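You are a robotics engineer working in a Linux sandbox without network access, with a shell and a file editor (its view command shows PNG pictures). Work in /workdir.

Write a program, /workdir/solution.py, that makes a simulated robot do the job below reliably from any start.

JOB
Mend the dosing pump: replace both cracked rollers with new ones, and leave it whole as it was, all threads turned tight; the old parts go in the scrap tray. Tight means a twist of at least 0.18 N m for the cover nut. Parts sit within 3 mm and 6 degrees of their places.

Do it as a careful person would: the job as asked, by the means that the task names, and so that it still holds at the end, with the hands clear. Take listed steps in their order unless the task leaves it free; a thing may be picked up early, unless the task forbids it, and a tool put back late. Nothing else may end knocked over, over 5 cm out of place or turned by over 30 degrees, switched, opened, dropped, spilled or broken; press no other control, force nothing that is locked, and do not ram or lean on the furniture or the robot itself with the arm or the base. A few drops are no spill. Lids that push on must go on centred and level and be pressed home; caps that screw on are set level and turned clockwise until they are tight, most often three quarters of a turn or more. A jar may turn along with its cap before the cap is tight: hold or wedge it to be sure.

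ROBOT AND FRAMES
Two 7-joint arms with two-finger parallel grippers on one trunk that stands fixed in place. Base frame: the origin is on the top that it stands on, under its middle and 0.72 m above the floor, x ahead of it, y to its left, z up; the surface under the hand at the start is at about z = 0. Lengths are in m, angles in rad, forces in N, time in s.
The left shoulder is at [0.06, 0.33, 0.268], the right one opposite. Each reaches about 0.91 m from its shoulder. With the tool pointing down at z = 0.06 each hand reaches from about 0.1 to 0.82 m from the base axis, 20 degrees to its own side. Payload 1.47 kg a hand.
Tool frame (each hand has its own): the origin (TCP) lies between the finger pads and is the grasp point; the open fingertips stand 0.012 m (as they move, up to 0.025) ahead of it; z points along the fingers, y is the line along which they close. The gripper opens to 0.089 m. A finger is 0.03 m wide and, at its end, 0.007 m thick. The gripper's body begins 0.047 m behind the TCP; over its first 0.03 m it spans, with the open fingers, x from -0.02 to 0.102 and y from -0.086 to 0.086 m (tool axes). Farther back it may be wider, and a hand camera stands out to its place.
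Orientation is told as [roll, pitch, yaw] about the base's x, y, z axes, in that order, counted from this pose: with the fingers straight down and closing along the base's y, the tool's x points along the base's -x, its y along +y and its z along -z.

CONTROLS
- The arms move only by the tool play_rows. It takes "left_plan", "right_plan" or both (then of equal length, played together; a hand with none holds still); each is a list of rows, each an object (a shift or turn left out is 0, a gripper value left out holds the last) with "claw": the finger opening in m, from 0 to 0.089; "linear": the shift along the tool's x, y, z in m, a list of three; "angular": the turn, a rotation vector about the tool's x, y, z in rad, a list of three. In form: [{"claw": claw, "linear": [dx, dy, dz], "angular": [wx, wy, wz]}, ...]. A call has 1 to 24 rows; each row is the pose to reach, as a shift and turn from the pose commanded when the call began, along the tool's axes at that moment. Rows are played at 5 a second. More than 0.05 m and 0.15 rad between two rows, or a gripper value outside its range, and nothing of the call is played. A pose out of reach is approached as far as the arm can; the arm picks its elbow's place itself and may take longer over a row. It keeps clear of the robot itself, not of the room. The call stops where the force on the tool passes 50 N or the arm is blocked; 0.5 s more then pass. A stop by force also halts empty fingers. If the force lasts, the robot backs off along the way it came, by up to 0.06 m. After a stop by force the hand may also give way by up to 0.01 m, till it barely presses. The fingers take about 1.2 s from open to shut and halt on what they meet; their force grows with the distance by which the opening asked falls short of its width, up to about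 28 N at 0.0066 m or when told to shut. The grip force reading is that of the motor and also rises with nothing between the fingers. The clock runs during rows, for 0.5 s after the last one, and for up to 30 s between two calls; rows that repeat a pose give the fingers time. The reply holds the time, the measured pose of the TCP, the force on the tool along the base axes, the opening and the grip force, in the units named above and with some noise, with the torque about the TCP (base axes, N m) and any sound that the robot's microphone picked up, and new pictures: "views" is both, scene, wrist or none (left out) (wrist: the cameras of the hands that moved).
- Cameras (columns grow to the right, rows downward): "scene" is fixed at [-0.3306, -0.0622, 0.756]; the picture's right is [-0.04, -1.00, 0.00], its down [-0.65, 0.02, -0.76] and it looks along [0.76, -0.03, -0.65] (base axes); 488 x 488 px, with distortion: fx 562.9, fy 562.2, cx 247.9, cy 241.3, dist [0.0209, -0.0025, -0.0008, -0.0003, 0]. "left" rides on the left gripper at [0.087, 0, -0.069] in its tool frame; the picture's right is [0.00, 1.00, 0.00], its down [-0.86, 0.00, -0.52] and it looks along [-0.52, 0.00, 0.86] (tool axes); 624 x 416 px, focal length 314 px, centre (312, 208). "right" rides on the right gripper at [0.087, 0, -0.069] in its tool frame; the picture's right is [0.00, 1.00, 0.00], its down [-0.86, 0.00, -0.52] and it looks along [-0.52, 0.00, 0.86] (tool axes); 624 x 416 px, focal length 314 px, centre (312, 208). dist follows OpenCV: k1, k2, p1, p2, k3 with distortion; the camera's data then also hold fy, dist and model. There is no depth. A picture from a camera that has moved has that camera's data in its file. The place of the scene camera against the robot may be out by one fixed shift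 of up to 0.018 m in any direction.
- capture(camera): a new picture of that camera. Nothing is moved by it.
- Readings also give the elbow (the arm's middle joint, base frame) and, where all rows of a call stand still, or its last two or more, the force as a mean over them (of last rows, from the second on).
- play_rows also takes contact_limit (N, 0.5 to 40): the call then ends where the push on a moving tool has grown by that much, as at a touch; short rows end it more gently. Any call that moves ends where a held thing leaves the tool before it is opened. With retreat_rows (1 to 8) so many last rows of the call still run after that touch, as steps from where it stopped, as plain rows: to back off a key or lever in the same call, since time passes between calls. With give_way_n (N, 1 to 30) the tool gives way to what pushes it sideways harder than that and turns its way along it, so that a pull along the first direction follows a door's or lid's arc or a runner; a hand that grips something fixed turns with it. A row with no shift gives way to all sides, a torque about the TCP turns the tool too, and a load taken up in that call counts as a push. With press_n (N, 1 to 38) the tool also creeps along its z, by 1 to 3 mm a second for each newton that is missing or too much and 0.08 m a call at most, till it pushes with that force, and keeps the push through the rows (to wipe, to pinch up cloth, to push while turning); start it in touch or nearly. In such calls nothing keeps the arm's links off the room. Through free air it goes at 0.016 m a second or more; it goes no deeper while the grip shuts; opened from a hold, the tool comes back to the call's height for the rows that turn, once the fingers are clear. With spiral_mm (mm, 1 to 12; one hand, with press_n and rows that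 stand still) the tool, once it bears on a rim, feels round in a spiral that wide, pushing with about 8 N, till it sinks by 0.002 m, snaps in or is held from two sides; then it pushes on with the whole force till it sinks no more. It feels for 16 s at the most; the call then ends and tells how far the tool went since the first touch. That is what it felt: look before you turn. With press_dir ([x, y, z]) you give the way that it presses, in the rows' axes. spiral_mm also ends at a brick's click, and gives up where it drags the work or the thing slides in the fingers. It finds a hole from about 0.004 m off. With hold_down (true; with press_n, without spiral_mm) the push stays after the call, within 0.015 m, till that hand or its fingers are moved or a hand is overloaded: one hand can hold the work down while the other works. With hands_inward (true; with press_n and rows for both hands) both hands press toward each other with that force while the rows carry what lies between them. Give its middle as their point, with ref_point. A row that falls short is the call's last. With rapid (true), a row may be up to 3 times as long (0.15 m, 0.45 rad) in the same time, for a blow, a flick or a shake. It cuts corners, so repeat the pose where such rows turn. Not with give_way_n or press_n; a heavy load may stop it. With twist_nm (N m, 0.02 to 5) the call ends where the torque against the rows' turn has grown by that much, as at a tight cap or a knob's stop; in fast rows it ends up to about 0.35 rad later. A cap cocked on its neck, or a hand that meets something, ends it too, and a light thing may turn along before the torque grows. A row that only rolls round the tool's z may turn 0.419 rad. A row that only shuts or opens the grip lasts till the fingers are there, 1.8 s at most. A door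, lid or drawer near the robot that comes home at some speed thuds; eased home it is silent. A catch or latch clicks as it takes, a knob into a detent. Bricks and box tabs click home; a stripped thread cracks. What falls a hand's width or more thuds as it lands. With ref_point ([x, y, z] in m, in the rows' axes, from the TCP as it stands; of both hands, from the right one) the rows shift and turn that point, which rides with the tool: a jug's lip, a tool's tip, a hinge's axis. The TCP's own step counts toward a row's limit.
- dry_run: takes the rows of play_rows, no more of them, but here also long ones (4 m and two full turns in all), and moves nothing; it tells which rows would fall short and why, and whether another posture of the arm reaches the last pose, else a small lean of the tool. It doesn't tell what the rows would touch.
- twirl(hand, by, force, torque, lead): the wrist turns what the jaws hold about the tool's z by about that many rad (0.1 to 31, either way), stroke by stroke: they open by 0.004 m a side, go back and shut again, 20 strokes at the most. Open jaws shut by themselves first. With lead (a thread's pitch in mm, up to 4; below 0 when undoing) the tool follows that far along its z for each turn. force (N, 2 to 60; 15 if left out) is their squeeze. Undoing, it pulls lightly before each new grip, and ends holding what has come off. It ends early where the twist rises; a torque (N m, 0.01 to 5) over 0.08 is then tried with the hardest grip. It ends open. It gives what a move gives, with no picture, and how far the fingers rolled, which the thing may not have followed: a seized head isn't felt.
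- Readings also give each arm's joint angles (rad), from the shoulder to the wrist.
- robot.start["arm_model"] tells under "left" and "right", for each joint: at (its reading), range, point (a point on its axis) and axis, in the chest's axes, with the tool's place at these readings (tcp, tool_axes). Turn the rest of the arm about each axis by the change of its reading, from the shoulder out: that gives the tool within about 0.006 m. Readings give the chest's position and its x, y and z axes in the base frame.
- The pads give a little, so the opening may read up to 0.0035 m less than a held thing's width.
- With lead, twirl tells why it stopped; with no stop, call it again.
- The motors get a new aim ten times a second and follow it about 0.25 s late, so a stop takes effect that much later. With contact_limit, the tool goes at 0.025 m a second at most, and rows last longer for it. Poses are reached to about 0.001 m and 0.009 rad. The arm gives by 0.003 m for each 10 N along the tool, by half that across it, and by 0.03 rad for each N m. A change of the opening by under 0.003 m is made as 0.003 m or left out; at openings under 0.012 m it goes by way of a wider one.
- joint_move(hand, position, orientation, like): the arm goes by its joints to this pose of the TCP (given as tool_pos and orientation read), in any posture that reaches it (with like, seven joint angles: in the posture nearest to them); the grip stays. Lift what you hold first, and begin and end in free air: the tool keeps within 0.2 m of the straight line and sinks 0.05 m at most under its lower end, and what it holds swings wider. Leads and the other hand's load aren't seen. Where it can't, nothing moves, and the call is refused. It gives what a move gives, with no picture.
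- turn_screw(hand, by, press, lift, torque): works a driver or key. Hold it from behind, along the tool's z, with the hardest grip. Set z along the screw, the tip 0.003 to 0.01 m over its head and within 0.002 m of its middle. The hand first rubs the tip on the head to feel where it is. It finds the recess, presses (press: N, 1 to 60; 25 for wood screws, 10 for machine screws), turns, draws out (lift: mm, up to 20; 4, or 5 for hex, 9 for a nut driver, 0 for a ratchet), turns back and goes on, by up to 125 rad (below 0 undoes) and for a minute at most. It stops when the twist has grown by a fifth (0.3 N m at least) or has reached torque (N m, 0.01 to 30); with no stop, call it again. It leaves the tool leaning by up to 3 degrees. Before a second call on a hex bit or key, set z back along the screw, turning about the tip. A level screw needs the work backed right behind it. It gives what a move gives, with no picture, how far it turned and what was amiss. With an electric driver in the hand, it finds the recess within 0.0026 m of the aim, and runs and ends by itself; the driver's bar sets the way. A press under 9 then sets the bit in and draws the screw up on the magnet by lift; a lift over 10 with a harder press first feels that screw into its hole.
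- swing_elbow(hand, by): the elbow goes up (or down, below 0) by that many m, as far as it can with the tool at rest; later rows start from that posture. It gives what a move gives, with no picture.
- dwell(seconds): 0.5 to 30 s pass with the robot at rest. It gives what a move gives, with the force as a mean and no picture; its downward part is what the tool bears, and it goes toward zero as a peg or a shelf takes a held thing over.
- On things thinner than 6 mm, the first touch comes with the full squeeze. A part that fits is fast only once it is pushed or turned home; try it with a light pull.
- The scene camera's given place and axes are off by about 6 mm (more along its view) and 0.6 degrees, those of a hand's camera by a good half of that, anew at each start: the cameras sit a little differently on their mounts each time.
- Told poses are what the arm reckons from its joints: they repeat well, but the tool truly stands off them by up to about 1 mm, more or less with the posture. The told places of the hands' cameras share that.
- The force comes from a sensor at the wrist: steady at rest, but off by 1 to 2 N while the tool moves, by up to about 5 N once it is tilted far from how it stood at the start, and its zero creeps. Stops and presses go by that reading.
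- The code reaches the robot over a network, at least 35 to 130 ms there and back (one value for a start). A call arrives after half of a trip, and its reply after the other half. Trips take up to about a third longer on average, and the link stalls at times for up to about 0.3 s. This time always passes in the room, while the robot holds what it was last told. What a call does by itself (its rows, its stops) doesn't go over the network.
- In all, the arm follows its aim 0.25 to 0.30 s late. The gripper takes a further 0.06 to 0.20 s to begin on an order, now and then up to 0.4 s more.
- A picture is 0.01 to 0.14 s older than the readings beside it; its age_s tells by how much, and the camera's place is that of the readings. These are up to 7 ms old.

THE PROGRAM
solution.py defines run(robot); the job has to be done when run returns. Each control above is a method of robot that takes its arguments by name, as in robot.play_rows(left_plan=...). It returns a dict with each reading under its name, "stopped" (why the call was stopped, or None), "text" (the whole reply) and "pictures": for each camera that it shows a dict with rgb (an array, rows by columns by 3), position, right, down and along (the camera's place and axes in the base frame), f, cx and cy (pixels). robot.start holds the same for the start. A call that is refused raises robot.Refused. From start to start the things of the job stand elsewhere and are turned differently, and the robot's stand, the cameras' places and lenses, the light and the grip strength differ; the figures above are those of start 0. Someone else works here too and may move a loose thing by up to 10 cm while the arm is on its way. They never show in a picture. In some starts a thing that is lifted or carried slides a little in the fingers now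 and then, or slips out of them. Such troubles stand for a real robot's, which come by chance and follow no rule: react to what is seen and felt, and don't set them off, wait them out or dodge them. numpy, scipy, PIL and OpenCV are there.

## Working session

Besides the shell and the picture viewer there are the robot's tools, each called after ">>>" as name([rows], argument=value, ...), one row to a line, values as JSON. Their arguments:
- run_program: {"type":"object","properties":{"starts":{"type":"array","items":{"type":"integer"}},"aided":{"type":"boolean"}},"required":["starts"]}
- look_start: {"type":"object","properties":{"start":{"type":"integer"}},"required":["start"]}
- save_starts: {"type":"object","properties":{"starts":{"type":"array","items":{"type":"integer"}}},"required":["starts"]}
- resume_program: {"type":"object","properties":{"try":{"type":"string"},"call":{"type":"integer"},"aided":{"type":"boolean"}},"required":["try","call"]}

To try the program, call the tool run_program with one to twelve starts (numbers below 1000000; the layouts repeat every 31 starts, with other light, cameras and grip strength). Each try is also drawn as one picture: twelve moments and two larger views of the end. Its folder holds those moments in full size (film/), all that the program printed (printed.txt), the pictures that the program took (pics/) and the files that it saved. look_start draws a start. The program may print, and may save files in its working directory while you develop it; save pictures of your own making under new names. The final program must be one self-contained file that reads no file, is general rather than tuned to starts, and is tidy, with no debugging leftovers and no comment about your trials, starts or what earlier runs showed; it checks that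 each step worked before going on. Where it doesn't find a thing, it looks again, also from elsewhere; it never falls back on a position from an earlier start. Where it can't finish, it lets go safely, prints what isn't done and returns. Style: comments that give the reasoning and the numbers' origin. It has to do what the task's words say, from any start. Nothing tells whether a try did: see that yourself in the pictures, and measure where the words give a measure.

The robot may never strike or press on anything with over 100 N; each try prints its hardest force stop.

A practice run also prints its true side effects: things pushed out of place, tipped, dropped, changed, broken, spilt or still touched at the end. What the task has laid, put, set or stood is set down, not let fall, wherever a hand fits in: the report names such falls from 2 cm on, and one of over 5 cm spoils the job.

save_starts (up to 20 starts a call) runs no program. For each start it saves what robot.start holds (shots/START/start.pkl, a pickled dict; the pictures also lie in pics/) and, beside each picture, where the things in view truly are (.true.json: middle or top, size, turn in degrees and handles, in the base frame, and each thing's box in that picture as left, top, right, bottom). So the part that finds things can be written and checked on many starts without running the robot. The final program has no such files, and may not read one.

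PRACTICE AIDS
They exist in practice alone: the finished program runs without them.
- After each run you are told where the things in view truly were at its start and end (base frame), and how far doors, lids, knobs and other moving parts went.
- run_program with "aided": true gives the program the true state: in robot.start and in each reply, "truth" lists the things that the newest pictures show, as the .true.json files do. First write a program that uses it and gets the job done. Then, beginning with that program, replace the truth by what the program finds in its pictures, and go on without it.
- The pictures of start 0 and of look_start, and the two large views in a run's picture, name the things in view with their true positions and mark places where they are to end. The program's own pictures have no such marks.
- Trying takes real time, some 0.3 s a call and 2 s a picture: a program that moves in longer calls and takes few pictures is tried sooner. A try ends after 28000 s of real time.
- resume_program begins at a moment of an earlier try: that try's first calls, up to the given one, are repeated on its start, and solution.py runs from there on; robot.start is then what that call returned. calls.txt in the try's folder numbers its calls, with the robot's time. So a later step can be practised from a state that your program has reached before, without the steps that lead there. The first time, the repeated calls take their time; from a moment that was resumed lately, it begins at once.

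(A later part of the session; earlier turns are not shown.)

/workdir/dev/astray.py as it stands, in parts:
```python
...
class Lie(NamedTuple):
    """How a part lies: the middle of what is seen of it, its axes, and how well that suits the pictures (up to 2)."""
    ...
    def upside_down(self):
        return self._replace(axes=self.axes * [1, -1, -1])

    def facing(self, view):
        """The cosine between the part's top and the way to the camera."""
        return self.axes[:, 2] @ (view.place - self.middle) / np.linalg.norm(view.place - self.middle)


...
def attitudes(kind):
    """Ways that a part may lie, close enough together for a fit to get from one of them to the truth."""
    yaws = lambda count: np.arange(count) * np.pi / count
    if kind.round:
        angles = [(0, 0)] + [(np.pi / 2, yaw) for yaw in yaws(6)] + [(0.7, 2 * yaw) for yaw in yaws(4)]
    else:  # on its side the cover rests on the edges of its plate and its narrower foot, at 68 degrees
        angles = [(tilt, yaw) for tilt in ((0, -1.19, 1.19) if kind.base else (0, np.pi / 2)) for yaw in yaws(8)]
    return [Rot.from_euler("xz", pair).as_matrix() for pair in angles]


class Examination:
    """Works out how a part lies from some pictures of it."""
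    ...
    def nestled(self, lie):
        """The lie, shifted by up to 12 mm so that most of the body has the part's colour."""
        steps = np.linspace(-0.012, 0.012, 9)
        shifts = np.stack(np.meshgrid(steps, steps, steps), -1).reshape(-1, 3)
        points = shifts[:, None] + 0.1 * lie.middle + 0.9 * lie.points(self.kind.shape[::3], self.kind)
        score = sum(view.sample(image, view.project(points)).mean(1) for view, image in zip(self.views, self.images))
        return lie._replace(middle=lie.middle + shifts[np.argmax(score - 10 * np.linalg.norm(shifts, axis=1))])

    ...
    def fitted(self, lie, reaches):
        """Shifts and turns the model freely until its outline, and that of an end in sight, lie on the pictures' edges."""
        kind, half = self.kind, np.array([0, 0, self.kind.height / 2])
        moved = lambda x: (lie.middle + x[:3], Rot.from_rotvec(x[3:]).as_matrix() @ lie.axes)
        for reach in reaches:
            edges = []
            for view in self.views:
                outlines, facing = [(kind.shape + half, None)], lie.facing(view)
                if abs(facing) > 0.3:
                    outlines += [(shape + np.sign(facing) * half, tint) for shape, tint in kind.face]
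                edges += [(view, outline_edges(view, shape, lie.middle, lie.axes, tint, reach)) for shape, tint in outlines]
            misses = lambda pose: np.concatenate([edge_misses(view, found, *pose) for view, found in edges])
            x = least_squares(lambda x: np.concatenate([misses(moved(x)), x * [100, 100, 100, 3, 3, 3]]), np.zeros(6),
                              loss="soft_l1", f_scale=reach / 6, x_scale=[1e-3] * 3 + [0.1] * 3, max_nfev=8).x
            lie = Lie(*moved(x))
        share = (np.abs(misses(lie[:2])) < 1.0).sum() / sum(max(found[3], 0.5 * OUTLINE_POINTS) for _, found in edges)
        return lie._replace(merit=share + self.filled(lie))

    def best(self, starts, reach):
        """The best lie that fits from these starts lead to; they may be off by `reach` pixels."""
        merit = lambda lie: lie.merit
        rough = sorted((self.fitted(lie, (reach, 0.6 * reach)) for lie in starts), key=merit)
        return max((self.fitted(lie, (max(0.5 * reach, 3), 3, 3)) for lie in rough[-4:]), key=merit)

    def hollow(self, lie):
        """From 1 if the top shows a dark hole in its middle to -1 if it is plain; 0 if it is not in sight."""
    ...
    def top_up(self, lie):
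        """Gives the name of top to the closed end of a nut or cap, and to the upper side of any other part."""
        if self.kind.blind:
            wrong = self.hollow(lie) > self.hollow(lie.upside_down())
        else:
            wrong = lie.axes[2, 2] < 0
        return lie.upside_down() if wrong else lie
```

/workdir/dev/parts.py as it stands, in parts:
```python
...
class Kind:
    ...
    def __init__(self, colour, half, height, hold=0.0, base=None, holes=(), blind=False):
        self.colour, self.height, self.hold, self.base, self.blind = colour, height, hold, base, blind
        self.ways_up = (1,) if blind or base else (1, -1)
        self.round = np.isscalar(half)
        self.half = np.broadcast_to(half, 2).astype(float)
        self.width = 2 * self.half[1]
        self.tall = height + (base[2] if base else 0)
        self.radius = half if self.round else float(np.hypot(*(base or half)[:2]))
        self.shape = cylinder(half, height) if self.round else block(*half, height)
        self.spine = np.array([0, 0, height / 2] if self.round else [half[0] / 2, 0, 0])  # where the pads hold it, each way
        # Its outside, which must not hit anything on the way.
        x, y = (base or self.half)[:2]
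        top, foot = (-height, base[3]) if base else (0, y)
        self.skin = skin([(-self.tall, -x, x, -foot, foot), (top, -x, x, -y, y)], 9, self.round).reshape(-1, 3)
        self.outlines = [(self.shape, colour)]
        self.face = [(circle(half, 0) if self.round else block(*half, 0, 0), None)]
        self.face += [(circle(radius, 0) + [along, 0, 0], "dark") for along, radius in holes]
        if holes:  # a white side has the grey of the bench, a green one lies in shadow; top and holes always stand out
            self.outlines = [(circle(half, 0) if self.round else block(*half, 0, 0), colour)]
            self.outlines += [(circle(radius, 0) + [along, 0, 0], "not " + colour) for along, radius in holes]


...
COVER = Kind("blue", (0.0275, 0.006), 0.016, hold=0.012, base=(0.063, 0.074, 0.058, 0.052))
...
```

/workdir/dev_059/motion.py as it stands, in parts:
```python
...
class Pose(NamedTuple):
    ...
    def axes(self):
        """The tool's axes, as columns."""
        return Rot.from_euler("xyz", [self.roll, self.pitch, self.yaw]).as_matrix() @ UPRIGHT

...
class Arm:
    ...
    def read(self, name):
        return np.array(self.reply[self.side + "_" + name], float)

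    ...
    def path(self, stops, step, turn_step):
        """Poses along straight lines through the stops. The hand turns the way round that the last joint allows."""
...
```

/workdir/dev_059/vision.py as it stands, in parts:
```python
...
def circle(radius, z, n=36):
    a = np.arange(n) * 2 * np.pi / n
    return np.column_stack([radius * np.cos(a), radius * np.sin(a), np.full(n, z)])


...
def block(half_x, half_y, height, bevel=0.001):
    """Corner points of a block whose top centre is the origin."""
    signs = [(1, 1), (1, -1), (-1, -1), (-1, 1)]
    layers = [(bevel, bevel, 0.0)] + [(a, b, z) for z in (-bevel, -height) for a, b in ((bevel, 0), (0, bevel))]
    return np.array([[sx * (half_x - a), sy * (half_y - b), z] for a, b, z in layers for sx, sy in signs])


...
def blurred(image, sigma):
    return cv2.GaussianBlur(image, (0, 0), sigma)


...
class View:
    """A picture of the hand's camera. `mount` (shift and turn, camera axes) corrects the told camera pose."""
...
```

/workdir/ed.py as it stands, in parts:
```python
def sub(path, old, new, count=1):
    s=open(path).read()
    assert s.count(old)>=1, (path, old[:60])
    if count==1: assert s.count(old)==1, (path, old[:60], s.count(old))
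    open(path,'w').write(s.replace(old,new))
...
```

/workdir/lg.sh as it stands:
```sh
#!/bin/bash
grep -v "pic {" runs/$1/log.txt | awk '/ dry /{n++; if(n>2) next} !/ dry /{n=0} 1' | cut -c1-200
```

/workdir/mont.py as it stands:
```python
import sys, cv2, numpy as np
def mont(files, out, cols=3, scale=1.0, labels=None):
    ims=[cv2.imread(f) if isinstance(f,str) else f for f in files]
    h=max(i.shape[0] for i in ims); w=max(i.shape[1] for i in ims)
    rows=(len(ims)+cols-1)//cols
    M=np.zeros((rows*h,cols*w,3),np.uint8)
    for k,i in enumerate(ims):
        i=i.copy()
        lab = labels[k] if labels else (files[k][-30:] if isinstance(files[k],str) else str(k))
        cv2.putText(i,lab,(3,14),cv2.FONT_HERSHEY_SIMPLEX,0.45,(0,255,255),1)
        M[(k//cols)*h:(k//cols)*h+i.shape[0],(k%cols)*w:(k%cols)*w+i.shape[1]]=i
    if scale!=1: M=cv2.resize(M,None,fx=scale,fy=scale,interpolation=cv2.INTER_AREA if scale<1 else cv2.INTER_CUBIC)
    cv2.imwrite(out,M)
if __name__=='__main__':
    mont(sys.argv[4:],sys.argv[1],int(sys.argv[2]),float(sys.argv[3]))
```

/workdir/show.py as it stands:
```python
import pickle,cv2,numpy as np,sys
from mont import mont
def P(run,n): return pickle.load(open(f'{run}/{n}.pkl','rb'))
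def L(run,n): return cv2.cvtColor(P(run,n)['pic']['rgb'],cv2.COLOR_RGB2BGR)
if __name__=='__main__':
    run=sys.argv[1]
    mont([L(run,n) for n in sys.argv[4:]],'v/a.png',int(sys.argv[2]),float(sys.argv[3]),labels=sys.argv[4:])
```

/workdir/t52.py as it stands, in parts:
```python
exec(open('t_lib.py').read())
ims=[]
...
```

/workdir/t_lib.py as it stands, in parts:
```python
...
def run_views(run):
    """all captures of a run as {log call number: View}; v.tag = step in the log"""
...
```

```bash
cd /workdir && cat dev/debug.py | head -150; grep -l "examine cover" runs/*/log.txt | head -50
```

```text
# ---- practice only: logging and hard limits on a try ----
import time as _time, traceback as _tb, json as _json
GUARD_N,GUARD_S=globals().get('GUARD_N',900),globals().get('GUARD_S',1800)
class _Abort(BaseException): pass
_S={'t':0,'n':0,'truth':{},'dry':0,'pic':0,'m':None}
def _log(*a): print('[%d %.0fs]'%(_S['n'],_S['t']),*a)
def _r(x,k=1000,d=1): return np.round(np.asarray(x,float)*k,d).tolist()
import os as _os, random as _random
_START=int((re.findall(r'start(\d+)',_os.getcwd()) or [0])[0]); _RND=_random.Random(_START)
DROP=globals().get('DROP',lambda part,n,rnd:False)   # whether the n-th carry of this part is dropped
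def _maybe_drop(kw):
    m=_S['m']; part=getattr(m,'held',None)
    if not part or 'press_n' in kw: return False
    key=[x for x in kw if 'plan' in x][0]; rows=kw[key]; c=_S.get('carry')
    if c is None or c['grip'] is not part.held_axes: c=_S['carry']={'grip':part.held_axes,'z':m.arm.aim[2],'left':None}
    for j,row in enumerate(rows):
        z=(m.arm.aim+m.arm.aim_axes@np.array(row.get('linear',[0,0,0.])))[2]
        if c['left'] is None and z>c['z']+0.03:
            part.carries=getattr(part,'carries',0)+1
            c['left']=_RND.randint(0,14) if DROP(part,part.carries,_RND) else 1e9
        if c['left'] is not None:
            c['left']-=1
            if c['left']<0:
                c['left']=1e9; rows=[dict(r) for r in (rows+rows[-1:]*4)[:min(j+5,24)]]
                for r in rows[j:]: r['claw']=min(m.arm.width+0.012,0.089)
                kw[key]=rows; _log('  TESTDROP',part.name,'z',_r(z)); return True
    return False
class _Guard:
    def __init__(s,robot,calls,secs):
        s._r=robot; s._calls=calls; s._end=_time.time()+secs; s.start=robot.start; s.Refused=robot.Refused
    def __getattr__(s,k):
        f=getattr(s._r,k)
        def g(*a,**kw):
            _S['n']+=1
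            if _S['n']>s._calls or _time.time()>s._end: raise _Abort()
            dropped=k=='play_rows' and _maybe_drop(kw)
            try:
                r=f(*a,**kw)
                if dropped:
                    _S['n']+=1; key=[x for x in kw if 'plan' in x][0]; r=f(**{key:[{'claw':0.0}]}); r['stopped']='test drop'
            except s.Refused as e: _log('REFUSED',k,e); raise
            _S['t']=r.get('t',_S['t'])
            if 'truth' in r and k=='capture': _S['truth']=r['truth']
            if k=='dry_run':
                _S['dry']+=1
                if 'short' in r['text']: _log('  dry',len(list(kw.values())[0]),r['text'][26:190])
            elif k=='capture':
                m=_S['m']; _log('  pic',_json.dumps({'p':_r(m.arm.pose.place,1,4),'o':_r(m.arm.read('orientation'),1,3),'w':m.arm.width}))
            else:
                if k in('swing_elbow','joint_move'): _log('  ',k,r[kw['hand']+'_joint angles'])
                for l in r['text'].split('\n'):
                    if 'leant' in l: print('LEANT',_S['n'],l)
                for sd in ('left','right'):
                    if sd+'_elbow' in r and r[sd+'_elbow'][2]<_S.get('elbow',(9,))[0]: _S['elbow']=(r[sd+'_elbow'][2],sd,_S['n'])
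                sd=_S['m'].arm.side; t=r['text']; heard=[l for l in t.split('\n') if 'heard' in l or 'reach' in l]
                if r['stopped'] or heard: _log('  ',k,{a:b for a,b in kw.items() if 'plan' not in a},str(r['stopped'])[:75 if 'as much as' in str(r['stopped']) else 200],heard,'p',_r(r[sd+'_tool_pos']),'F',r[sd+'_contact_force'],'w',r[sd+'_grip_width'])
            return r
        return g
_NAME={'nut':'cover nut','cover':'pump cover','rotor cap':'rotor cap','rotor bar':'rotor bar','cracked roller':'cracked roller','new roller':'roller','scrap tray':'scrap tray'}
def _true(part,top=None):
    top=part.top if top is None else top
    T=[t for t in _S['truth'] if t['name']==_NAME[part.name]]
    if not T: return 'no truth'
    t=min(T,key=lambda t:np.linalg.norm(np.array(t['centre'][:2])-top[:2]))
    return 'err %s tilt %s dyaw %.0f'%(_r(top-at(t['centre'],t['foot_top_z'][1])),t['tilt'],np.degrees(wrap(2*(part.yaw-np.radians(t['yaw'])+(np.pi/2 if part.kind in(COVER,TRAY) else 0)))/2))
def _wrap(cls,name,post=None,pre=True):
    f=getattr(cls,name,None)
    if f is None: return
    def g(self,*a,**kw):
        if pre: _log(name,*[x.name for x in a if isinstance(x,Part)])
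        try: r=f(self,*a,**kw)
        except Failure as e:
            if pre: _log(' FAIL',name,e)
            raise
        if post:
            try: o=post(self,r,*a)
            except Exception as e: o='logerr %r'%e
            if not isinstance(o,str) or o: _log(' ',name,'->',str(o).replace('np.float64',''))
        return r
    setattr(cls,name,g)
def _pumperr(m,r,*a):
    T=[t for t in _S['truth'] if t['name']=='pump cover']
    return _r(m.pump.place),round(m.pump.yaw,3),'err',[(_r(m.pump.place-t['centre'][:2]),round(wrap(m.pump.yaw-np.radians(t['yaw'])),3)) for t in T],'mount',_r(m.arm.mount,1,4),'gains',_r(m.arm.gains,1,3),m.arm.side
_wrap(Mechanic,'find_pump',_pumperr); _wrap(Mechanic,'measure_pump',_pumperr)
_wrap(Mechanic,'park',lambda m,r,a:(a.side,_r(a.pose.place),a.read('joint angles').tolist()))
_wrap(Mechanic,'survey',lambda m,r:[(_r(p.top,1000,0),_true(p)) for p in [m.tray]+m.new_rollers])
_wrap(Mechanic,'recognise',lambda m,r,p,v:(r,_r(p.top),_true(p)),False)
_wrap(Mechanic,'approach',lambda m,r,*a:(_r(r[0],1000,0),round(np.degrees(wrap(r[1]))),round(r[2],2),round(r[3],2),'room',_r(np.ravel(m.room([r],hand_points(m.arm.width),_S.get('skip'))),1000,0),'q',m.arm.read('joint angles').round(1).tolist()),False)
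_settle=settle
def settle(view,kind,top,yaw,reaches=(7,4,3)):
    import sys
    r=_settle(view,kind,top,yaw,reaches); fn=sys._getframe(1).f_code.co_name
    if fn!='sightings':
        p=sys._getframe(1).f_locals.get('part'); p=_S['m'].tray if kind is TRAY else p
        _log('  seen',fn,_r(r.top-top),round(r.share,2),_true(p,top) if p else '')
    return r
_wrap(Mechanic,'close_on',lambda m,r,p,*a:(_r(p.offset),_true(p),m.arm.width) if p.kind is not NUT or p.top[2]<.05 else '',False)
_wrap(Mechanic,'free_spots',lambda m,r,p:[(_r(a[:2],1000,0),round(np.degrees(b))) for a,b,c in r[:3]],False)
#,lambda m,r:m.read('joint angles').round(1).tolist() if 'elbow' in m.reply['text'][:60] else '',False)
_wrap(Mechanic,'lower',lambda m,r,*a:(_r(r),'F',m.arm.read('contact_force').tolist()),False)
_wrap(Mechanic,'reach_for',lambda m,r,*a:_r(r,1,2),False)
_wrap(Mechanic,'wind_up',lambda m,r,*a:(r,round(a[2],2),_r(a[3],1,2),_r(m.arm.pose.place),_r(a[0].top[2])),False)
_wrap(Arm,'roll',lambda m,r,*a:(round(r,2),'z',_r(m.pose.place[2]),'F',m.read('contact_force').tolist(),'T',m.read('ft_torque')[2],'w',m.width) if m.width<0.03 and abs(r)>.16 else '',False)
for _n in ('review','search','take_out','pick_up','lay_aside','scrap','put_in','fetch','unscrew','tighten','leave','gather','make_room','prise_out'): _wrap(Mechanic,_n)
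_wrap(Mechanic,'examine',lambda m,r,p,v,ray:(len(v),_r(r.middle,1000,0),'tilt',round(np.degrees(r.tilt)),'merit',round(r.merit,2),_true(p,r.middle)),False)
_wrap(Mechanic,'suspects',lambda m,r,p,v:[(_r(l,1000,0),round(q,2)) for q,l,_ in r[:4]],False)
_wrap(Mechanic,'search',lambda m,r,p:(p.where,_r(p.place)),False)
_wrap(Mechanic,'tight_grips',lambda m,r,p,ps,w,o,l:(w,o,len(r),_r(m.margins(p,r[:5],w,o)) if r else ''),False)
_rk=Mechanic.ranked
def _rk2(self,c,o,skip=None,**k):
    _S['skip']=skip; t=_time.process_time(); r=_rk(self,c,o,skip,**k); _log('  ranked',len(r),'of',len(c),'%.1f s'%(_time.process_time()-t)); return r
Mechanic.ranked=_rk2
def _att(self,step,*a):
    def s(*a):
        try: return step(*a)
        except (Failure,self.robot.Refused): raise
        except Exception: print('CRASH',_tb.format_exc()); raise
    return _att0(self,s,*a)
_att0=Mechanic.attempt; Mechanic.attempt=_att
_init=Mechanic.__init__
def _i(self,robot): _init(self,robot); _S['m']=self
Mechanic.__init__=_i
_run=run
def run(robot):
    import signal,sys,io
    def _al(*a): raise _Abort()
    try:
        signal.signal(signal.SIGALRM,_al); signal.alarm(GUARD_S+120)
    except Exception as e: print('no alarm',e)
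    t=_time.time(); out=sys.stdout; buf=open('log.txt','w',buffering=1); sys.stdout=buf
    try: _run(_Guard(robot,GUARD_N,GUARD_S))
    except _Abort: print('GUARD ABORT')
    except Exception: print('CRASH',_tb.format_exc())
    sys.stdout=out; buf.close()
    L=open('log.txt').read().split('\n')
    key=[l[:170] for l in L if not l.startswith('[') and l]
    print('\n'.join(key[-10:])); print('calls %d dry %d robot %.0f s wall %.0f s'%(_S['n'],_S['dry'],_S['t'],_time.time()-t),'elbow',_S.get('elbow'))
```

```bash
cd /workdir && ls runs | tail -70 | tr '\n' ' '; echo; grep -c "search cover" runs/*/log.txt | grep -v ":0" | tr '\n' ' '; nproc; ./lg.sh 060_start413 | sed -n '/STAGED/,$p' | head -40
```

```text
053_start363 053_start364 053_start365 053_start366 053_start367 053_start368 053_start369 053_start370 053_start371 053_start372 053_start373 054_start372 055_start365 055_start375 055_start378 055_start381 055_start382 055_start383 055_start384 055_start385 055_start386 055_start387 055_start393 055_start403 056_start396 056_start397 056_start398 056_start399 057_start404 057_start405 057_start406 057_start407 057_start408 057_start409 057_start410 057_start411 057_start412 057_start413 057_start414 057_start415 058_start416 058_start417 058_start418 058_start419 058_start420 058_start421 058_start422 058_start423 058_start424 058_start425 058_start426 058_start427 059_start428 059_start429 059_start430 059_start431 059_start432 059_start433 059_start434 059_start435 059_start436 059_start437 059_start438 059_start439 060_start405 060_start409 060_start413 060_start415 060_start423 060_start430 
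runs/022_start109/log.txt:1 runs/023_start135/log.txt:4 runs/025_start159/log.txt:1 runs/026_start160/log.txt:1 runs/026_start162/log.txt:1 runs/026_start165/log.txt:1 runs/026_start168/log.txt:1 runs/031_start261/log.txt:1 runs/044_start218/log.txt:1 runs/044_start303/log.txt:1 runs/044_start304/log.txt:1 runs/044_start306/log.txt:1 runs/045_start256/log.txt:4 runs/045_start310/log.txt:1 runs/045_start311/log.txt:1 runs/045_start312/log.txt:1 runs/048_start256/log.txt:5 runs/048_start311/log.txt:1 runs/048_start312/log.txt:1 runs/048_start323/log.txt:4 runs/049_start336/log.txt:1 runs/052_start350/log.txt:1 runs/052_start351/log.txt:1 runs/052_start353/log.txt:2 runs/052_start355/log.txt:1 runs/052_start356/log.txt:1 runs/052_start357/log.txt:1 runs/052_start360/log.txt:1 runs/052_start361/log.txt:1 runs/053_start363/log.txt:1 runs/053_start366/log.txt:1 runs/053_start367/log.txt:1 runs/053_start368/log.txt:2 runs/055_start393/log.txt:1 runs/056_start398/log.txt:2 runs/060_start405/log.txt:14 runs/060_start409/log.txt:6 runs/060_start413/log.txt:1 runs/060_start415/log.txt:6 runs/060_start423/log.txt:6 runs/060_start430/log.txt:6 2
STAGED heading 146 pitch -0.58
[169 307s] search cover
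[173 316s]   approach -> ([423.0, 193.0, 300.0], 0, 0.45, 0.0, 'room', [40.0, 40.0, 40.0], 'q', [1.2, 0.1, -1.0, 1.7, 0.2, 1.8, -2.9])
[174 316s]   suspects -> [([322.0, 195.0, 67.0], (1.83)), ([324.0, 198.0, 67.0], (1.83))]
[174 316s]   ranked 99 of 108 0.1 s
[175 318s]    swing_elbow [1.203, 0.11, -0.976, 1.737, 0.187, 1.785, -2.932]
[175 318s]    swing_elbow {'hand': 'left', 'by': 0.15} None ['left hand out of reach, approached as far as the arm can: row 1'] p [423.7, 192.5, 299.9] F [0.8, -0.8, -0.4] w 0.0396
[177 320s]   approach -> ([299.0, 186.0, 240.0], 20, 0, 0.0, 'room', [40.0, 40.0, 40.0], 'q', [1.1, -0.8, -0.4, 2.6, -0.3, 1.3, -1.9])
[178 320s]   ranked 43 of 44 0.1 s
[180 324s]   approach -> ([327.0, 170.0, 240.0], 100, 0, 0.0, 'room', [40.0, 40.0, 40.0], 'q', [0.8, -0.6, -0.2, 2.5, -0.1, 1.2, -0.7])
[181 324s]   ranked 27 of 28 0.0 s
[183 328s]   approach -> ([348.0, 195.0, 240.0], -180, 0, 0.0, 'room', [40.0, 40.0, 40.0], 'q', [0.5, -0.5, -0.0, 2.5, -0.0, 1.2, 0.4])
[184 328s]   examine -> (3, [328.0, 199.0, 72.0], 'tilt', 6, 'merit', (1.54), 'err [22.6, -14.5, -72.7] tilt 66 dyaw 1')
[184 328s]   search -> ('bench', [326.9, 199.1, 75.5])
RIGHTED in 15 err [21.9, -13.9, -69.5] tilt 66 dyaw 0
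[184 328s] pick_up cover
[184 328s]   ranked 2 of 2 0.0 s
[187 334s]   approach -> ([327.0, 199.0, 88.0], -125, 0.0, 0.0, 'room', [40.0, 40.0, 40.0], 'q', [0.3, -0.5, 0.2, 2.8, 0.1, 0.8, 1.3])
[188 334s]   seen recognise [-2.9, -4.1, 0.0] 0.19 err [22.9, -14.9, -69.5] tilt 65 dyaw 0
[188 334s]   recognise -> (False, [326.9, 199.1, 75.5], 'err [22.9, -14.9, -69.5] tilt 65 dyaw 0')
[188 334s] lay_aside cover
[188 334s]   free_spots -> [([315.0, 205.0], 15), ([315.0, 205.0], 120), ([315.0, 205.0], 75)]
CRASH Traceback (most recent call last):
  File "solution.py", line 2332, in s
    try: return step(*a)
                ~~~~^^^^
  File "solution.py", line 2210, in remove
    self.pick_up(part); self.lay_aside(part)
                        ~~~~~~~~~~~~~~^^^^^^
  File "solution.py", line 2288, in g
    try: r=f(self,*a,**kw)
           ~^^^^^^^^^^^^^^
  File "solution.py", line 1912, in lay_aside
    self.set_down(self.set_down_at(places, self.arm.width + 0.016, 0.025), "bench")
                  ~~~~~~~~~~~~~~~~^^^^^^^^^^^^^^^^^^^^^^^^^^^^^^^^^^^^^^^
  File "solution.py", line 1902, in set_down_at
    poses = [(self.standing_pose(place, yaw), cost) for place, yaw, cost in places]
              ~~~~~~~~~~~~~~~~~~^^^^^^^^^^^^
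  File "solution.py", line 1896, in standing_pose
    pose = Pose(place, yaw, *part.lean)
```

```bash
cd /workdir && cat > t53.py <<'E'
exec(open('t_lib.py').read())
import re as _re
cases=[]
for f in sorted(glob.glob('runs/0[456]*/log.txt')):
    run=f.split('/')[1]; L=open(f).read().split('\n')
    if not any('search cover' in l for l in L): continue
    cur=None; pics=[]; got=[]
    for l in L:
        if not l.startswith('['): continue
        n=int(l[1:].split()[0]); body=l.split('] ',1)[1]
        if body.startswith('search'): cur=body
        if '   pic {' in l: pics.append(n)
        m=_re.match(r"\s+examine -> \((\d), \[(.*?)\], 'tilt', (\d+), 'merit', \((.*?)\), '(.*)'\)",body)
        if m and cur=='search cover':
            k=int(m[1]); got.append((pics[-k:],eval('['+m[2]+']'),int(m[3]),float(m[4]),m[5]))
    if not got: continue
    try: pump,V=run_views(run)
    except Exception as e: print(run,'skip',repr(e)[:60]); continue
    seen=[]
    for ns,mid,tilt,merit,truth in got:
        key=(tuple(np.round(np.array(mid)/4)),truth.split('tilt')[-1])
        if key in seen: continue
        seen.append(key)
        cases.append((run,ns,mid,tilt,merit,truth)); print(run,ns,mid,tilt,merit,truth)
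pickle.dump(cases,open('cover_cases.pkl','wb')); print(len(cases))
E
time python3 t53.py
```

```text
044_start218 [213, 217, 221] [160.0, -101.0, 122.0] 5 1.4 err [-1.9, -0.6, -2.8] tilt 0 dyaw 0
044_start303 [318, 321, 324] [217.0, 104.0, 69.0] 3 1.7 err [-0.4, 0.2, -8.5] tilt 0 dyaw 3
044_start304 [228, 231, 234] [266.0, -151.0, 131.0] 15 1.39 err [3.4, -1.0, -18.1] tilt 8 dyaw 11
044_start306 [126, 129, 132] [265.0, -149.0, 128.0] 6 1.59 err [3.4, 1.0, -19.7] tilt 7 dyaw -32
045_start310 [350, 359] [81.0, -160.0, 65.0] 2 1.67 err [0.9, -0.3, -9.0] tilt 0 dyaw -24
045_start311 [126, 129, 132] [159.0, -98.0, 129.0] 3 1.65 err [-1.1, 2.1, -15.8] tilt 4 dyaw 3
045_start312 [120, 123, 126] [263.0, -150.0, 115.0] 1 1.62 err [-0.1, 0.0, -10.2] tilt 0 dyaw 0
048_start256 [838, 841, 844] [334.0, 475.0, 6.0] 15 1.2 err [-0.8, -0.4, -68.5] tilt 180 dyaw -47
048_start256 [874, 877, 880] [336.0, 474.0, 5.0] 0 1.23 err [0.6, -0.7, -68.6] tilt 180 dyaw -47
048_start256 [891, 894, 897] [338.0, 474.0, 7.0] 21 1.15 err [3.2, -0.5, -67.4] tilt 180 dyaw -1
048_start311 [126, 129, 132] [162.0, -99.0, 117.0] 3 1.64 err [0.7, 0.7, -8.5] tilt 0 dyaw 0
048_start312 [120, 123, 126] [262.0, -150.0, 114.0] 2 1.66 err [0.1, -0.3, -10.8] tilt 0 dyaw 0
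048_start323 [125, 128, 131] [270.0, -148.0, 131.0] 10 1.6 err [4.0, 0.8, -21.1] tilt 11 dyaw -3
048_start323 [147, 151] [508.0, -203.0, 5.0] 63 1.03 err [3.9, 1.1, -85.9] tilt 167 dyaw 83
048_start323 [204, 208] [511.0, -203.0, 6.0] 28 1.25 err [7.0, 1.4, -85.4] tilt 167 dyaw 83
048_start323 [255, 258, 261] [511.0, -202.0, 6.0] 27 0.98 err [7.0, 1.6, -84.9] tilt 167 dyaw 83
049_start336 [272, 275, 278] [268.0, 89.0, 67.0] 3 1.75 err [0.6, -0.3, -9.8] tilt 0 dyaw 0
052_start350 [148, 151, 154] [370.0, -263.0, 128.0] 10 1.55 err [3.8, 5.7, -22.1] tilt 10 dyaw -10
052_start351 [139, 142, 145] [151.0, 37.0, 114.0] 1 1.62 err [1.2, -0.3, -10.8] tilt 0 dyaw 0
052_start353 [222, 236, 239] [209.0, -200.0, 129.0] 5 1.59 err [-1.5, 0.2, -16.6] tilt 5 dyaw 2
052_start353 [256, 259, 262] [325.0, -12.0, 68.0] 3 1.72 err [0.1, -1.0, -9.2] tilt 0 dyaw -0
052_start355 [156, 171, 174] [211.0, -201.0, 117.0] 2 1.53 err [-1.0, -1.5, -7.5] tilt 0 dyaw -0
052_start356 [125, 140, 143] [212.0, -199.0, 114.0] 1 1.53 err [-0.1, 0.0, -11.0] tilt 0 dyaw -0
052_start357 [142, 145, 148] [361.0, -276.0, 120.0] 8 1.44 err [-1.2, -2.1, -4.6] tilt 0 dyaw -0
052_start360 [203, 206, 209] [262.0, -150.0, 115.0] 1 1.58 err [-0.3, -0.3, -9.6] tilt 0 dyaw -0
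052_start361 [133, 136, 139] [236.0, -148.0, 129.0] 13 1.48 err [4.9, 0.6, -22.2] tilt 12 dyaw -2
053_start363 [386, 389, 392] [268.0, -86.0, 76.0] 74 1.37 err [4.7, 26.4, -71.6] tilt 68 dyaw 9
053_start366 [270, 273, 276] [308.0, 21.0, 68.0] 2 1.67 err [-0.9, 1.2, -8.9] tilt 0 dyaw -22
053_start367 [394, 397, 400] [347.0, 50.0, 69.0] 3 1.64 err [-0.1, -0.3, -8.4] tilt 0 dyaw -12
053_start368 [294, 297, 301] [274.0, -38.0, 105.0] 32 1.67 err [0.8, 18.4, -65.4] tilt 39 dyaw 44
053_start368 [322, 325, 328] [324.0, 77.0, 69.0] 0 1.68 err [-0.6, 0.7, -7.8] tilt 0 dyaw 0
055_start393 [480, 483, 486] [339.0, 434.0, 64.0] 1 1.68 err [-0.7, 1.3, -9.7] tilt 0 dyaw 2
056_start398 [302, 305, 308] [391.0, 207.0, 77.0] 23 1.18 err [24.0, -8.7, -70.6] tilt 68 dyaw -19
056_start398 [330, 333, 336] [346.0, 215.0, 84.0] 22 1.62 err [12.8, -6.0, -42.4] tilt 27 dyaw -13
060_start405 [181, 184, 187] [339.0, 448.0, 74.0] 6 1.46 err [23.6, 16.4, -70.5] tilt 68 dyaw -1
060_start405 [227, 230, 233] [337.0, 448.0, 74.0] 6 1.47 err [23.5, 16.2, -70.7] tilt 68 dyaw -2
060_start409 [184, 192, 196] [87.0, -151.0, 71.0] 72 1.56 err [25.7, 1.3, -73.8] tilt 68 dyaw 1
060_start409 [224, 228, 232] [118.0, -116.0, 67.0] 2 1.71 err [-0.4, -1.6, -13.0] tilt 2 dyaw -0
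060_start409 [292, 296, 300] [77.0, -119.0, 73.0] 82 1.57 err [-25.8, -6.2, -73.5] tilt 71 dyaw 0
060_start409 [324, 328, 332] [122.0, -113.0, 67.0] 2 1.74 err [-0.9, -1.1, -12.8] tilt 2 dyaw -0
060_start409 [398, 402, 406] [101.0, -113.0, 74.0] 60 1.51 err [25.9, 3.8, -72.3] tilt 65 dyaw 0
060_start409 [450, 461] [17.0, -168.0, 65.0] 1 1.56 err [-0.6, -0.4, -8.8] tilt 0 dyaw 4
060_start413 [178, 181, 184] [328.0, 199.0, 72.0] 6 1.54 err [22.6, -14.5, -72.7] tilt 66 dyaw 1
060_start415 [135, 138, 141] [290.0, 222.0, 68.0] 1 1.68 err [1.3, 0.2, -8.7] tilt 0 dyaw 1
060_start415 [179, 182, 185] [304.0, 220.0, 76.0] 72 1.69 err [26.8, 8.6, -72.0] tilt 68 dyaw -0
060_start415 [207, 210, 213] [291.0, 229.0, 68.0] 3 1.66 err [1.4, 0.4, -8.8] tilt 0 dyaw -0
060_start415 [288, 291, 294] [284.0, 204.0, 76.0] 76 1.62 err [-14.1, -21.8, -72.2] tilt 68 dyaw -0
060_start415 [316, 319, 322] [291.0, 216.0, 68.0] 2 1.68 err [0.4, 1.0, -9.3] tilt 0 dyaw -0
060_start415 [358, 361, 364] [299.0, 227.0, 75.0] 11 1.3 err [15.5, 23.3, -73.2] tilt 68 dyaw 0
060_start423 [160, 163, 166] [323.0, 29.0, 76.0] 74 1.64 err [7.2, -25.9, -71.9] tilt 68 dyaw -1
060_start423 [189, 192, 195] [326.0, 48.0, 67.0] 1 1.56 err [-0.2, 0.0, -9.9] tilt 0 dyaw -1
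060_start423 [231, 234, 237] [307.0, 34.0, 75.0] 76 1.62 err [-24.4, -11.0, -72.5] tilt 68 dyaw 0
060_start423 [257, 260, 263] [323.0, 42.0, 68.0] 1 1.68 err [-0.2, -0.2, -9.1] tilt 0 dyaw -0
060_start423 [299, 302, 305] [305.0, 45.0, 75.0] 74 1.59 err [-25.3, 8.4, -72.5] tilt 68 dyaw 0
060_start423 [325, 328, 331] [326.0, 45.0, 68.0] 1 1.62 err [-0.3, 0.2, -9.3] tilt 0 dyaw -0
060_start430 [185, 188, 191] [309.0, 73.0, 75.0] 71 1.53 err [-4.3, 25.1, -72.6] tilt 68 dyaw 0
060_start430 [211, 214, 217] [313.0, 53.0, 68.0] 1 1.64 err [0.4, -0.9, -9.2] tilt 0 dyaw 0
060_start430 [254, 257, 260] [328.0, 73.0, 76.0] 71 1.45 err [24.4, 11.4, -71.9] tilt 68 dyaw 0
060_start430 [279, 282, 285] [302.0, 62.0, 68.0] 2 1.74 err [0.0, -0.9, -9.1] tilt 0 dyaw -2
060_start430 [328, 331, 334] [304.0, 76.0, 76.0] 75 1.62 err [-11.2, 23.4, -71.5] tilt 68 dyaw 1
060_start430 [353, 356, 359] [312.0, 59.0, 68.0] 1 1.7 err [0.7, -1.3, -9.5] tilt 0 dyaw 0
61
real	0m45.695s
user	0m36.524s
sys	0m5.190s
```

```bash
cd /workdir && cat > t54.py <<'E'
exec(open('t_lib.py').read())
cases=pickle.load(open('cover_cases.pkl','rb'))
out=[]; last=None
for run,ns,mid,tilt,merit,truth in cases:
    if run!=last: pump,V=run_views(run); last=run
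    out.append((run,ns,mid,tilt,merit,truth,[V[n].__dict__ for n in ns]))
for c in out:
    for d in c[-1]:
        d['rgb']=d['rgb'].astype(np.float16); d.pop('soft',None); d.pop('light',None)
pickle.dump(out,open('/tmp/cover_views.pkl','wb'))
E
time python3 t54.py; ls -la /tmp/cover_views.pkl
python3 - <<'E'
import sys; sys.path.insert(0,'/workdir')
from ed import sub
sub('/workdir/dev/parts.py','''        self.face = [(circle(half, 0) if self.round else block(*half, 0, 0), None)]
''','''        self.plate = [(block(x, y, 0.003, 0) - [0, 0, height], None)] if base else []  # the top 3 mm of the body under it
        self.face = [(circle(half, 0) if self.round else block(*half, 0, 0), None)]
''')
sub('/workdir/dev/astray.py','''                outlines, facing = [(kind.shape + half, None)], lie.facing(view)
''','''                outlines, facing = [(shape + half, tint) for shape, tint in [(kind.shape, None)] + kind.plate], lie.facing(view)
''')
E
cat > t55.py <<'E'
exec(open('t_lib.py').read())
import time
cases=pickle.load(open('/tmp/cover_views.pkl','rb'))
part=int(sys.argv[1])
for run,ns,mid,tilt,merit,truth,ds in cases[part::2]:
    views=[]
    for d in ds:
        v=View.__new__(View); v.__dict__=d; v.rgb=v.rgb.astype(np.float32); v.soft,v.light=blurred(v.rgb,0.7),v.rgb.mean(2); views.append(v)
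    t=time.time(); ex=Examination(views,COVER); m=np.array(mid)/1000+[0.002,-0.002,0.003]
    f=ex.top_up(ex.best([ex.nestled(Lie(m,a)) for a in attitudes(COVER)],12))
    print(run,ns[0],'old',tilt,merit,'| new',round(np.degrees(f.tilt)),round(f.merit,2),(f.middle*1000-mid).round(1),'| true',truth.split('tilt')[1].split()[0],'%.1fs'%(time.time()-t),flush=True)
E
(python3 t55.py 0 > o_0.txt & python3 t55.py 1 > o_1.txt; wait); cat o_0.txt o_1.txt | sort
```

```text
-rw-r--r-- 1 agent agent 325387912 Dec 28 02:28 /tmp/cover_views.pkl
044_start218 213 old 5 1.4 | new 0 1.47 [ 1.5  1.5 -4. ] | true 0 0.9s
044_start303 318 old 3 1.7 | new 0 1.64 [-0.4 -0.  -0.6] | true 0 0.9s
044_start304 228 old 15 1.39 | new 8 1.5 [ 0.2 -1.4 -0.8] | true 8 1.1s
044_start306 126 old 6 1.59 | new 7 1.42 [ 0.6 -0.2  0.2] | true 7 1.1s
045_start310 350 old 2 1.67 | new 0 1.61 [-0.1 -0.6  0.1] | true 0 0.7s
045_start311 126 old 3 1.65 | new 5 1.54 [ 0.1 -0.3  0.3] | true 4 1.0s
045_start312 120 old 1 1.62 | new 0 1.53 [-0.1  0.  -0.5] | true 0 0.9s
048_start256 838 old 15 1.2 | new 13 0.99 [0.8 0.3 1.6] | true 180 1.0s
048_start256 874 old 0 1.23 | new 14 0.95 [ 1.  -0.1  1.2] | true 180 0.9s
048_start256 891 old 21 1.15 | new 11 0.77 [-1.3 -0.3  0.5] | true 180 1.0s
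048_start311 126 old 3 1.64 | new 1 1.54 [-0.4 -0.5 -0.7] | true 0 0.9s
048_start312 120 old 2 1.66 | new 0 1.53 [ 0.1 -0.2 -0. ] | true 0 1.0s
048_start323 125 old 10 1.6 | new 11 1.55 [ 0.1 -0.3 -0.3] | true 11 0.9s
048_start323 147 old 63 1.03 | new 7 0.99 [-0.7 -0.2 -0.7] | true 167 0.7s
048_start323 204 old 28 1.25 | new 6 0.99 [-3.6 -0.5 -1.6] | true 167 0.7s
048_start323 255 old 27 0.98 | new 5 0.78 [-2.8 -1.2 -2.3] | true 167 1.1s
049_start336 272 old 3 1.75 | new 0 1.65 [-0.8 -0.3  0.1] | true 0 1.0s
052_start350 148 old 10 1.55 | new 10 1.53 [ 0.1 -0.6 -0.5] | true 10 0.9s
052_start351 139 old 1 1.62 | new 0 1.53 [ 0.1 -0.3  0.2] | true 0 0.9s
052_start353 222 old 5 1.59 | new 5 1.53 [0.3 0.1 0.3] | true 5 1.0s
052_start353 256 old 3 1.72 | new 0 1.67 [ 0.  -0.2 -0.1] | true 0 1.0s
052_start355 156 old 2 1.53 | new 0 1.48 [0.1 0.4 0.3] | true 0 1.0s
052_start356 125 old 1 1.53 | new 0 1.51 [-0.  -0.   0.2] | true 0 1.0s
052_start357 142 old 8 1.44 | new 1 1.4 [ 1.3  1.6 -2.7] | true 0 1.0s
052_start360 203 old 1 1.58 | new 0 1.61 [-0.3 -0.4  0.4] | true 0 0.9s
052_start361 133 old 13 1.48 | new 12 1.49 [ 0.4 -0.6 -0.9] | true 12 1.0s
053_start363 386 old 74 1.37 | new 68 1.32 [-0.   0.3  0.7] | true 68 1.0s
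053_start366 270 old 2 1.67 | new 0 1.61 [0.4 0.1 0.3] | true 0 1.0s
053_start367 394 old 3 1.64 | new 0 1.57 [ 0.2 -0.4 -0.3] | true 0 0.9s
053_start368 294 old 32 1.67 | new 64 1.09 [ 1.6  0.7 -0.7] | true 39 1.0s
053_start368 322 old 0 1.68 | new 0 1.59 [ 0.4 -0.2  0.1] | true 0 1.0s
055_start393 480 old 1 1.68 | new 0 1.73 [0.4 0.3 0.5] | true 0 1.0s
056_start398 302 old 23 1.18 | new 69 1.33 [ 3.   0.1 -1.5] | true 68 1.0s
056_start398 330 old 22 1.62 | new 18 1.41 [ 0.2  0.  -0.4] | true 27 0.9s
060_start405 181 old 6 1.46 | new 69 1.25 [-0.3  0.2  1. ] | true 68 0.9s
060_start405 227 old 6 1.47 | new 69 1.31 [0.7 0.1 0.9] | true 68 1.0s
060_start409 184 old 72 1.56 | new 68 1.5 [-0.1  0.3  0.9] | true 68 1.0s
060_start409 224 old 2 1.71 | new 2 1.66 [-0.4  0.4  0.1] | true 2 1.0s
060_start409 292 old 82 1.57 | new 68 1.27 [-0.6 -0.5 -0.2] | true 71 0.9s
060_start409 324 old 2 1.74 | new 2 1.69 [ 0.1 -0.1  0.3] | true 2 0.9s
060_start409 398 old 60 1.51 | new 67 1.24 [-0.2 -0.4  0.6] | true 65 0.9s
060_start409 450 old 1 1.56 | new 0 1.47 [ 0.4 -0.4  0.1] | true 0 0.7s
060_start413 178 old 6 1.54 | new 66 1.36 [-0.6 -0.6  0.4] | true 66 0.9s
060_start415 135 old 1 1.68 | new 0 1.61 [0.3 0.4 0.3] | true 0 1.0s
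060_start415 179 old 72 1.69 | new 67 1.49 [-0.1 -0.2 -0.3] | true 68 0.9s
060_start415 207 old 3 1.66 | new 0 1.6 [0.5 0.1 0.5] | true 0 1.0s
060_start415 288 old 76 1.62 | new 68 1.41 [-0.4 -0.2 -0.4] | true 68 1.0s
060_start415 316 old 2 1.68 | new 0 1.64 [ 0.7 -0.1 -0. ] | true 0 1.0s
060_start415 358 old 11 1.3 | new 70 1.35 [-1.   0.5  0.3] | true 68 1.0s
060_start423 160 old 74 1.64 | new 69 1.51 [ 0.4 -0.3 -1. ] | true 68 1.0s
060_start423 189 old 1 1.56 | new 0 1.58 [-0.2 -0.2  0.5] | true 0 1.0s
060_start423 231 old 76 1.62 | new 69 1.38 [-1.  -0.3  0.8] | true 68 1.0s
060_start423 257 old 1 1.68 | new 0 1.62 [-0.2 -0.2 -0.1] | true 0 0.9s
060_start423 299 old 74 1.59 | new 68 1.46 [-0.5  0.5 -0.3] | true 68 0.9s
060_start423 325 old 1 1.62 | new 1 1.58 [-0.4  0.2 -0.2] | true 0 1.0s
060_start430 185 old 71 1.53 | new 68 1.34 [-0.3  0.5  0.3] | true 68 1.0s
060_start430 211 old 1 1.64 | new 0 1.56 [ 0.5  0.2 -0.2] | true 0 1.0s
060_start430 254 old 71 1.45 | new 69 1.29 [ 0.9  0.3 -0.6] | true 68 0.9s
060_start430 279 old 2 1.74 | new 0 1.65 [-0.1 -0.1 -0. ] | true 0 0.9s
060_start430 328 old 75 1.62 | new 70 1.44 [-0.1  0.8 -0. ] | true 68 1.0s
060_start430 353 old 1 1.7 | new 0 1.61 [-0.3 -0.2 -0.3] | true 0 0.9s
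real	0m35.792s
user	0m33.308s
sys	0m2.956s
```

```bash
cd /workdir && python3 - <<'E'
import sys; sys.path.insert(0,'/workdir')
from ed import sub
sub('/workdir/dev/astray.py','''    if kind.round:
        angles = [(0, 0)] + [(np.pi / 2, yaw) for yaw in yaws(6)] + [(0.7, 2 * yaw) for yaw in yaws(4)]
    else:  # on its side the cover rests on the edges of its plate and its narrower foot, at 68 degrees
        angles = [(tilt, yaw) for tilt in ((0, -1.19, 1.19) if kind.base else (0, np.pi / 2)) for yaw in yaws(8)]
''','''    if kind.round:
        angles = [(0, 0)] + [(np.pi / 2, yaw) for yaw in yaws(6)] + [(0.7, 2 * yaw) for yaw in yaws(4)]
    else:  # on its side the cover rests on the edges of its plate and its narrower foot, at 68 degrees
        angles = list(product((0, -0.55, 0.55, -1.19, 1.19, np.pi) if kind.base else (0, np.pi / 2), yaws(8)))
''')
sub('/workdir/dev/astray.py','''        """Gives the name of top to the closed end of a nut or cap, and to the upper side of any other part."""
        if self.kind.blind:
            wrong = self.hollow(lie) > self.hollow(lie.upside_down())
        else:
            wrong = lie.axes[2, 2] < 0
''','''        """Gives the name of top to the closed end of a nut or cap, and to the upper side of a part with like ends."""
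        if self.kind.blind:
            wrong = self.hollow(lie) > self.hollow(lie.upside_down())
        else:
            wrong = lie.axes[2, 2] < 0 and not self.kind.base
''')
E
(python3 t55.py 0 > o_0.txt & python3 t55.py 1 > o_1.txt; wait); cat o_0.txt o_1.txt | sort | awk '{n=$8; t=$(NF-1); d=n-t; if (d<0) d=-d; if (d>2 || $9<1.32) print}'
```

```text
048_start256 838 old 15 1.2 | new 178 1.19 [ 1.7 -0.3 -0.5] | true 180 2.0s
048_start256 874 old 0 1.23 | new 178 1.18 [-0.3  0.7  1.2] | true 180 2.1s
048_start256 891 old 21 1.15 | new 178 1.1 [-2.2  0.7 -0.5] | true 180 2.1s
048_start323 147 old 63 1.03 | new 167 1.03 [1.2 0.7 0.8] | true 167 1.4s
048_start323 204 old 28 1.25 | new 166 1.06 [-1.7  0.8  0.1] | true 167 1.3s
048_start323 255 old 27 0.98 | new 22 0.81 [-0.3 -0.9  1.4] | true 167 1.9s
053_start368 294 old 32 1.67 | new 36 1.23 [ 0.8 -0.3 -1.2] | true 39 1.8s
060_start405 181 old 6 1.46 | new 8 1.21 [-0.4  0.3  0.1] | true 68 1.7s
060_start405 227 old 6 1.47 | new 69 1.31 [0.7 0.1 0.9] | true 68 1.9s
060_start409 292 old 82 1.57 | new 68 1.27 [-0.6 -0.5 -0.2] | true 71 2.0s
060_start409 398 old 60 1.51 | new 67 1.24 [-0.2 -0.4  0.6] | true 65 1.9s
060_start409 450 old 1 1.56 | new 3 1.48 [ 0.6 -0.3  0.3] | true 0 1.4s
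060_start430 254 old 71 1.45 | new 69 1.29 [ 0.9  0.3 -0.6] | true 68 1.9s
```

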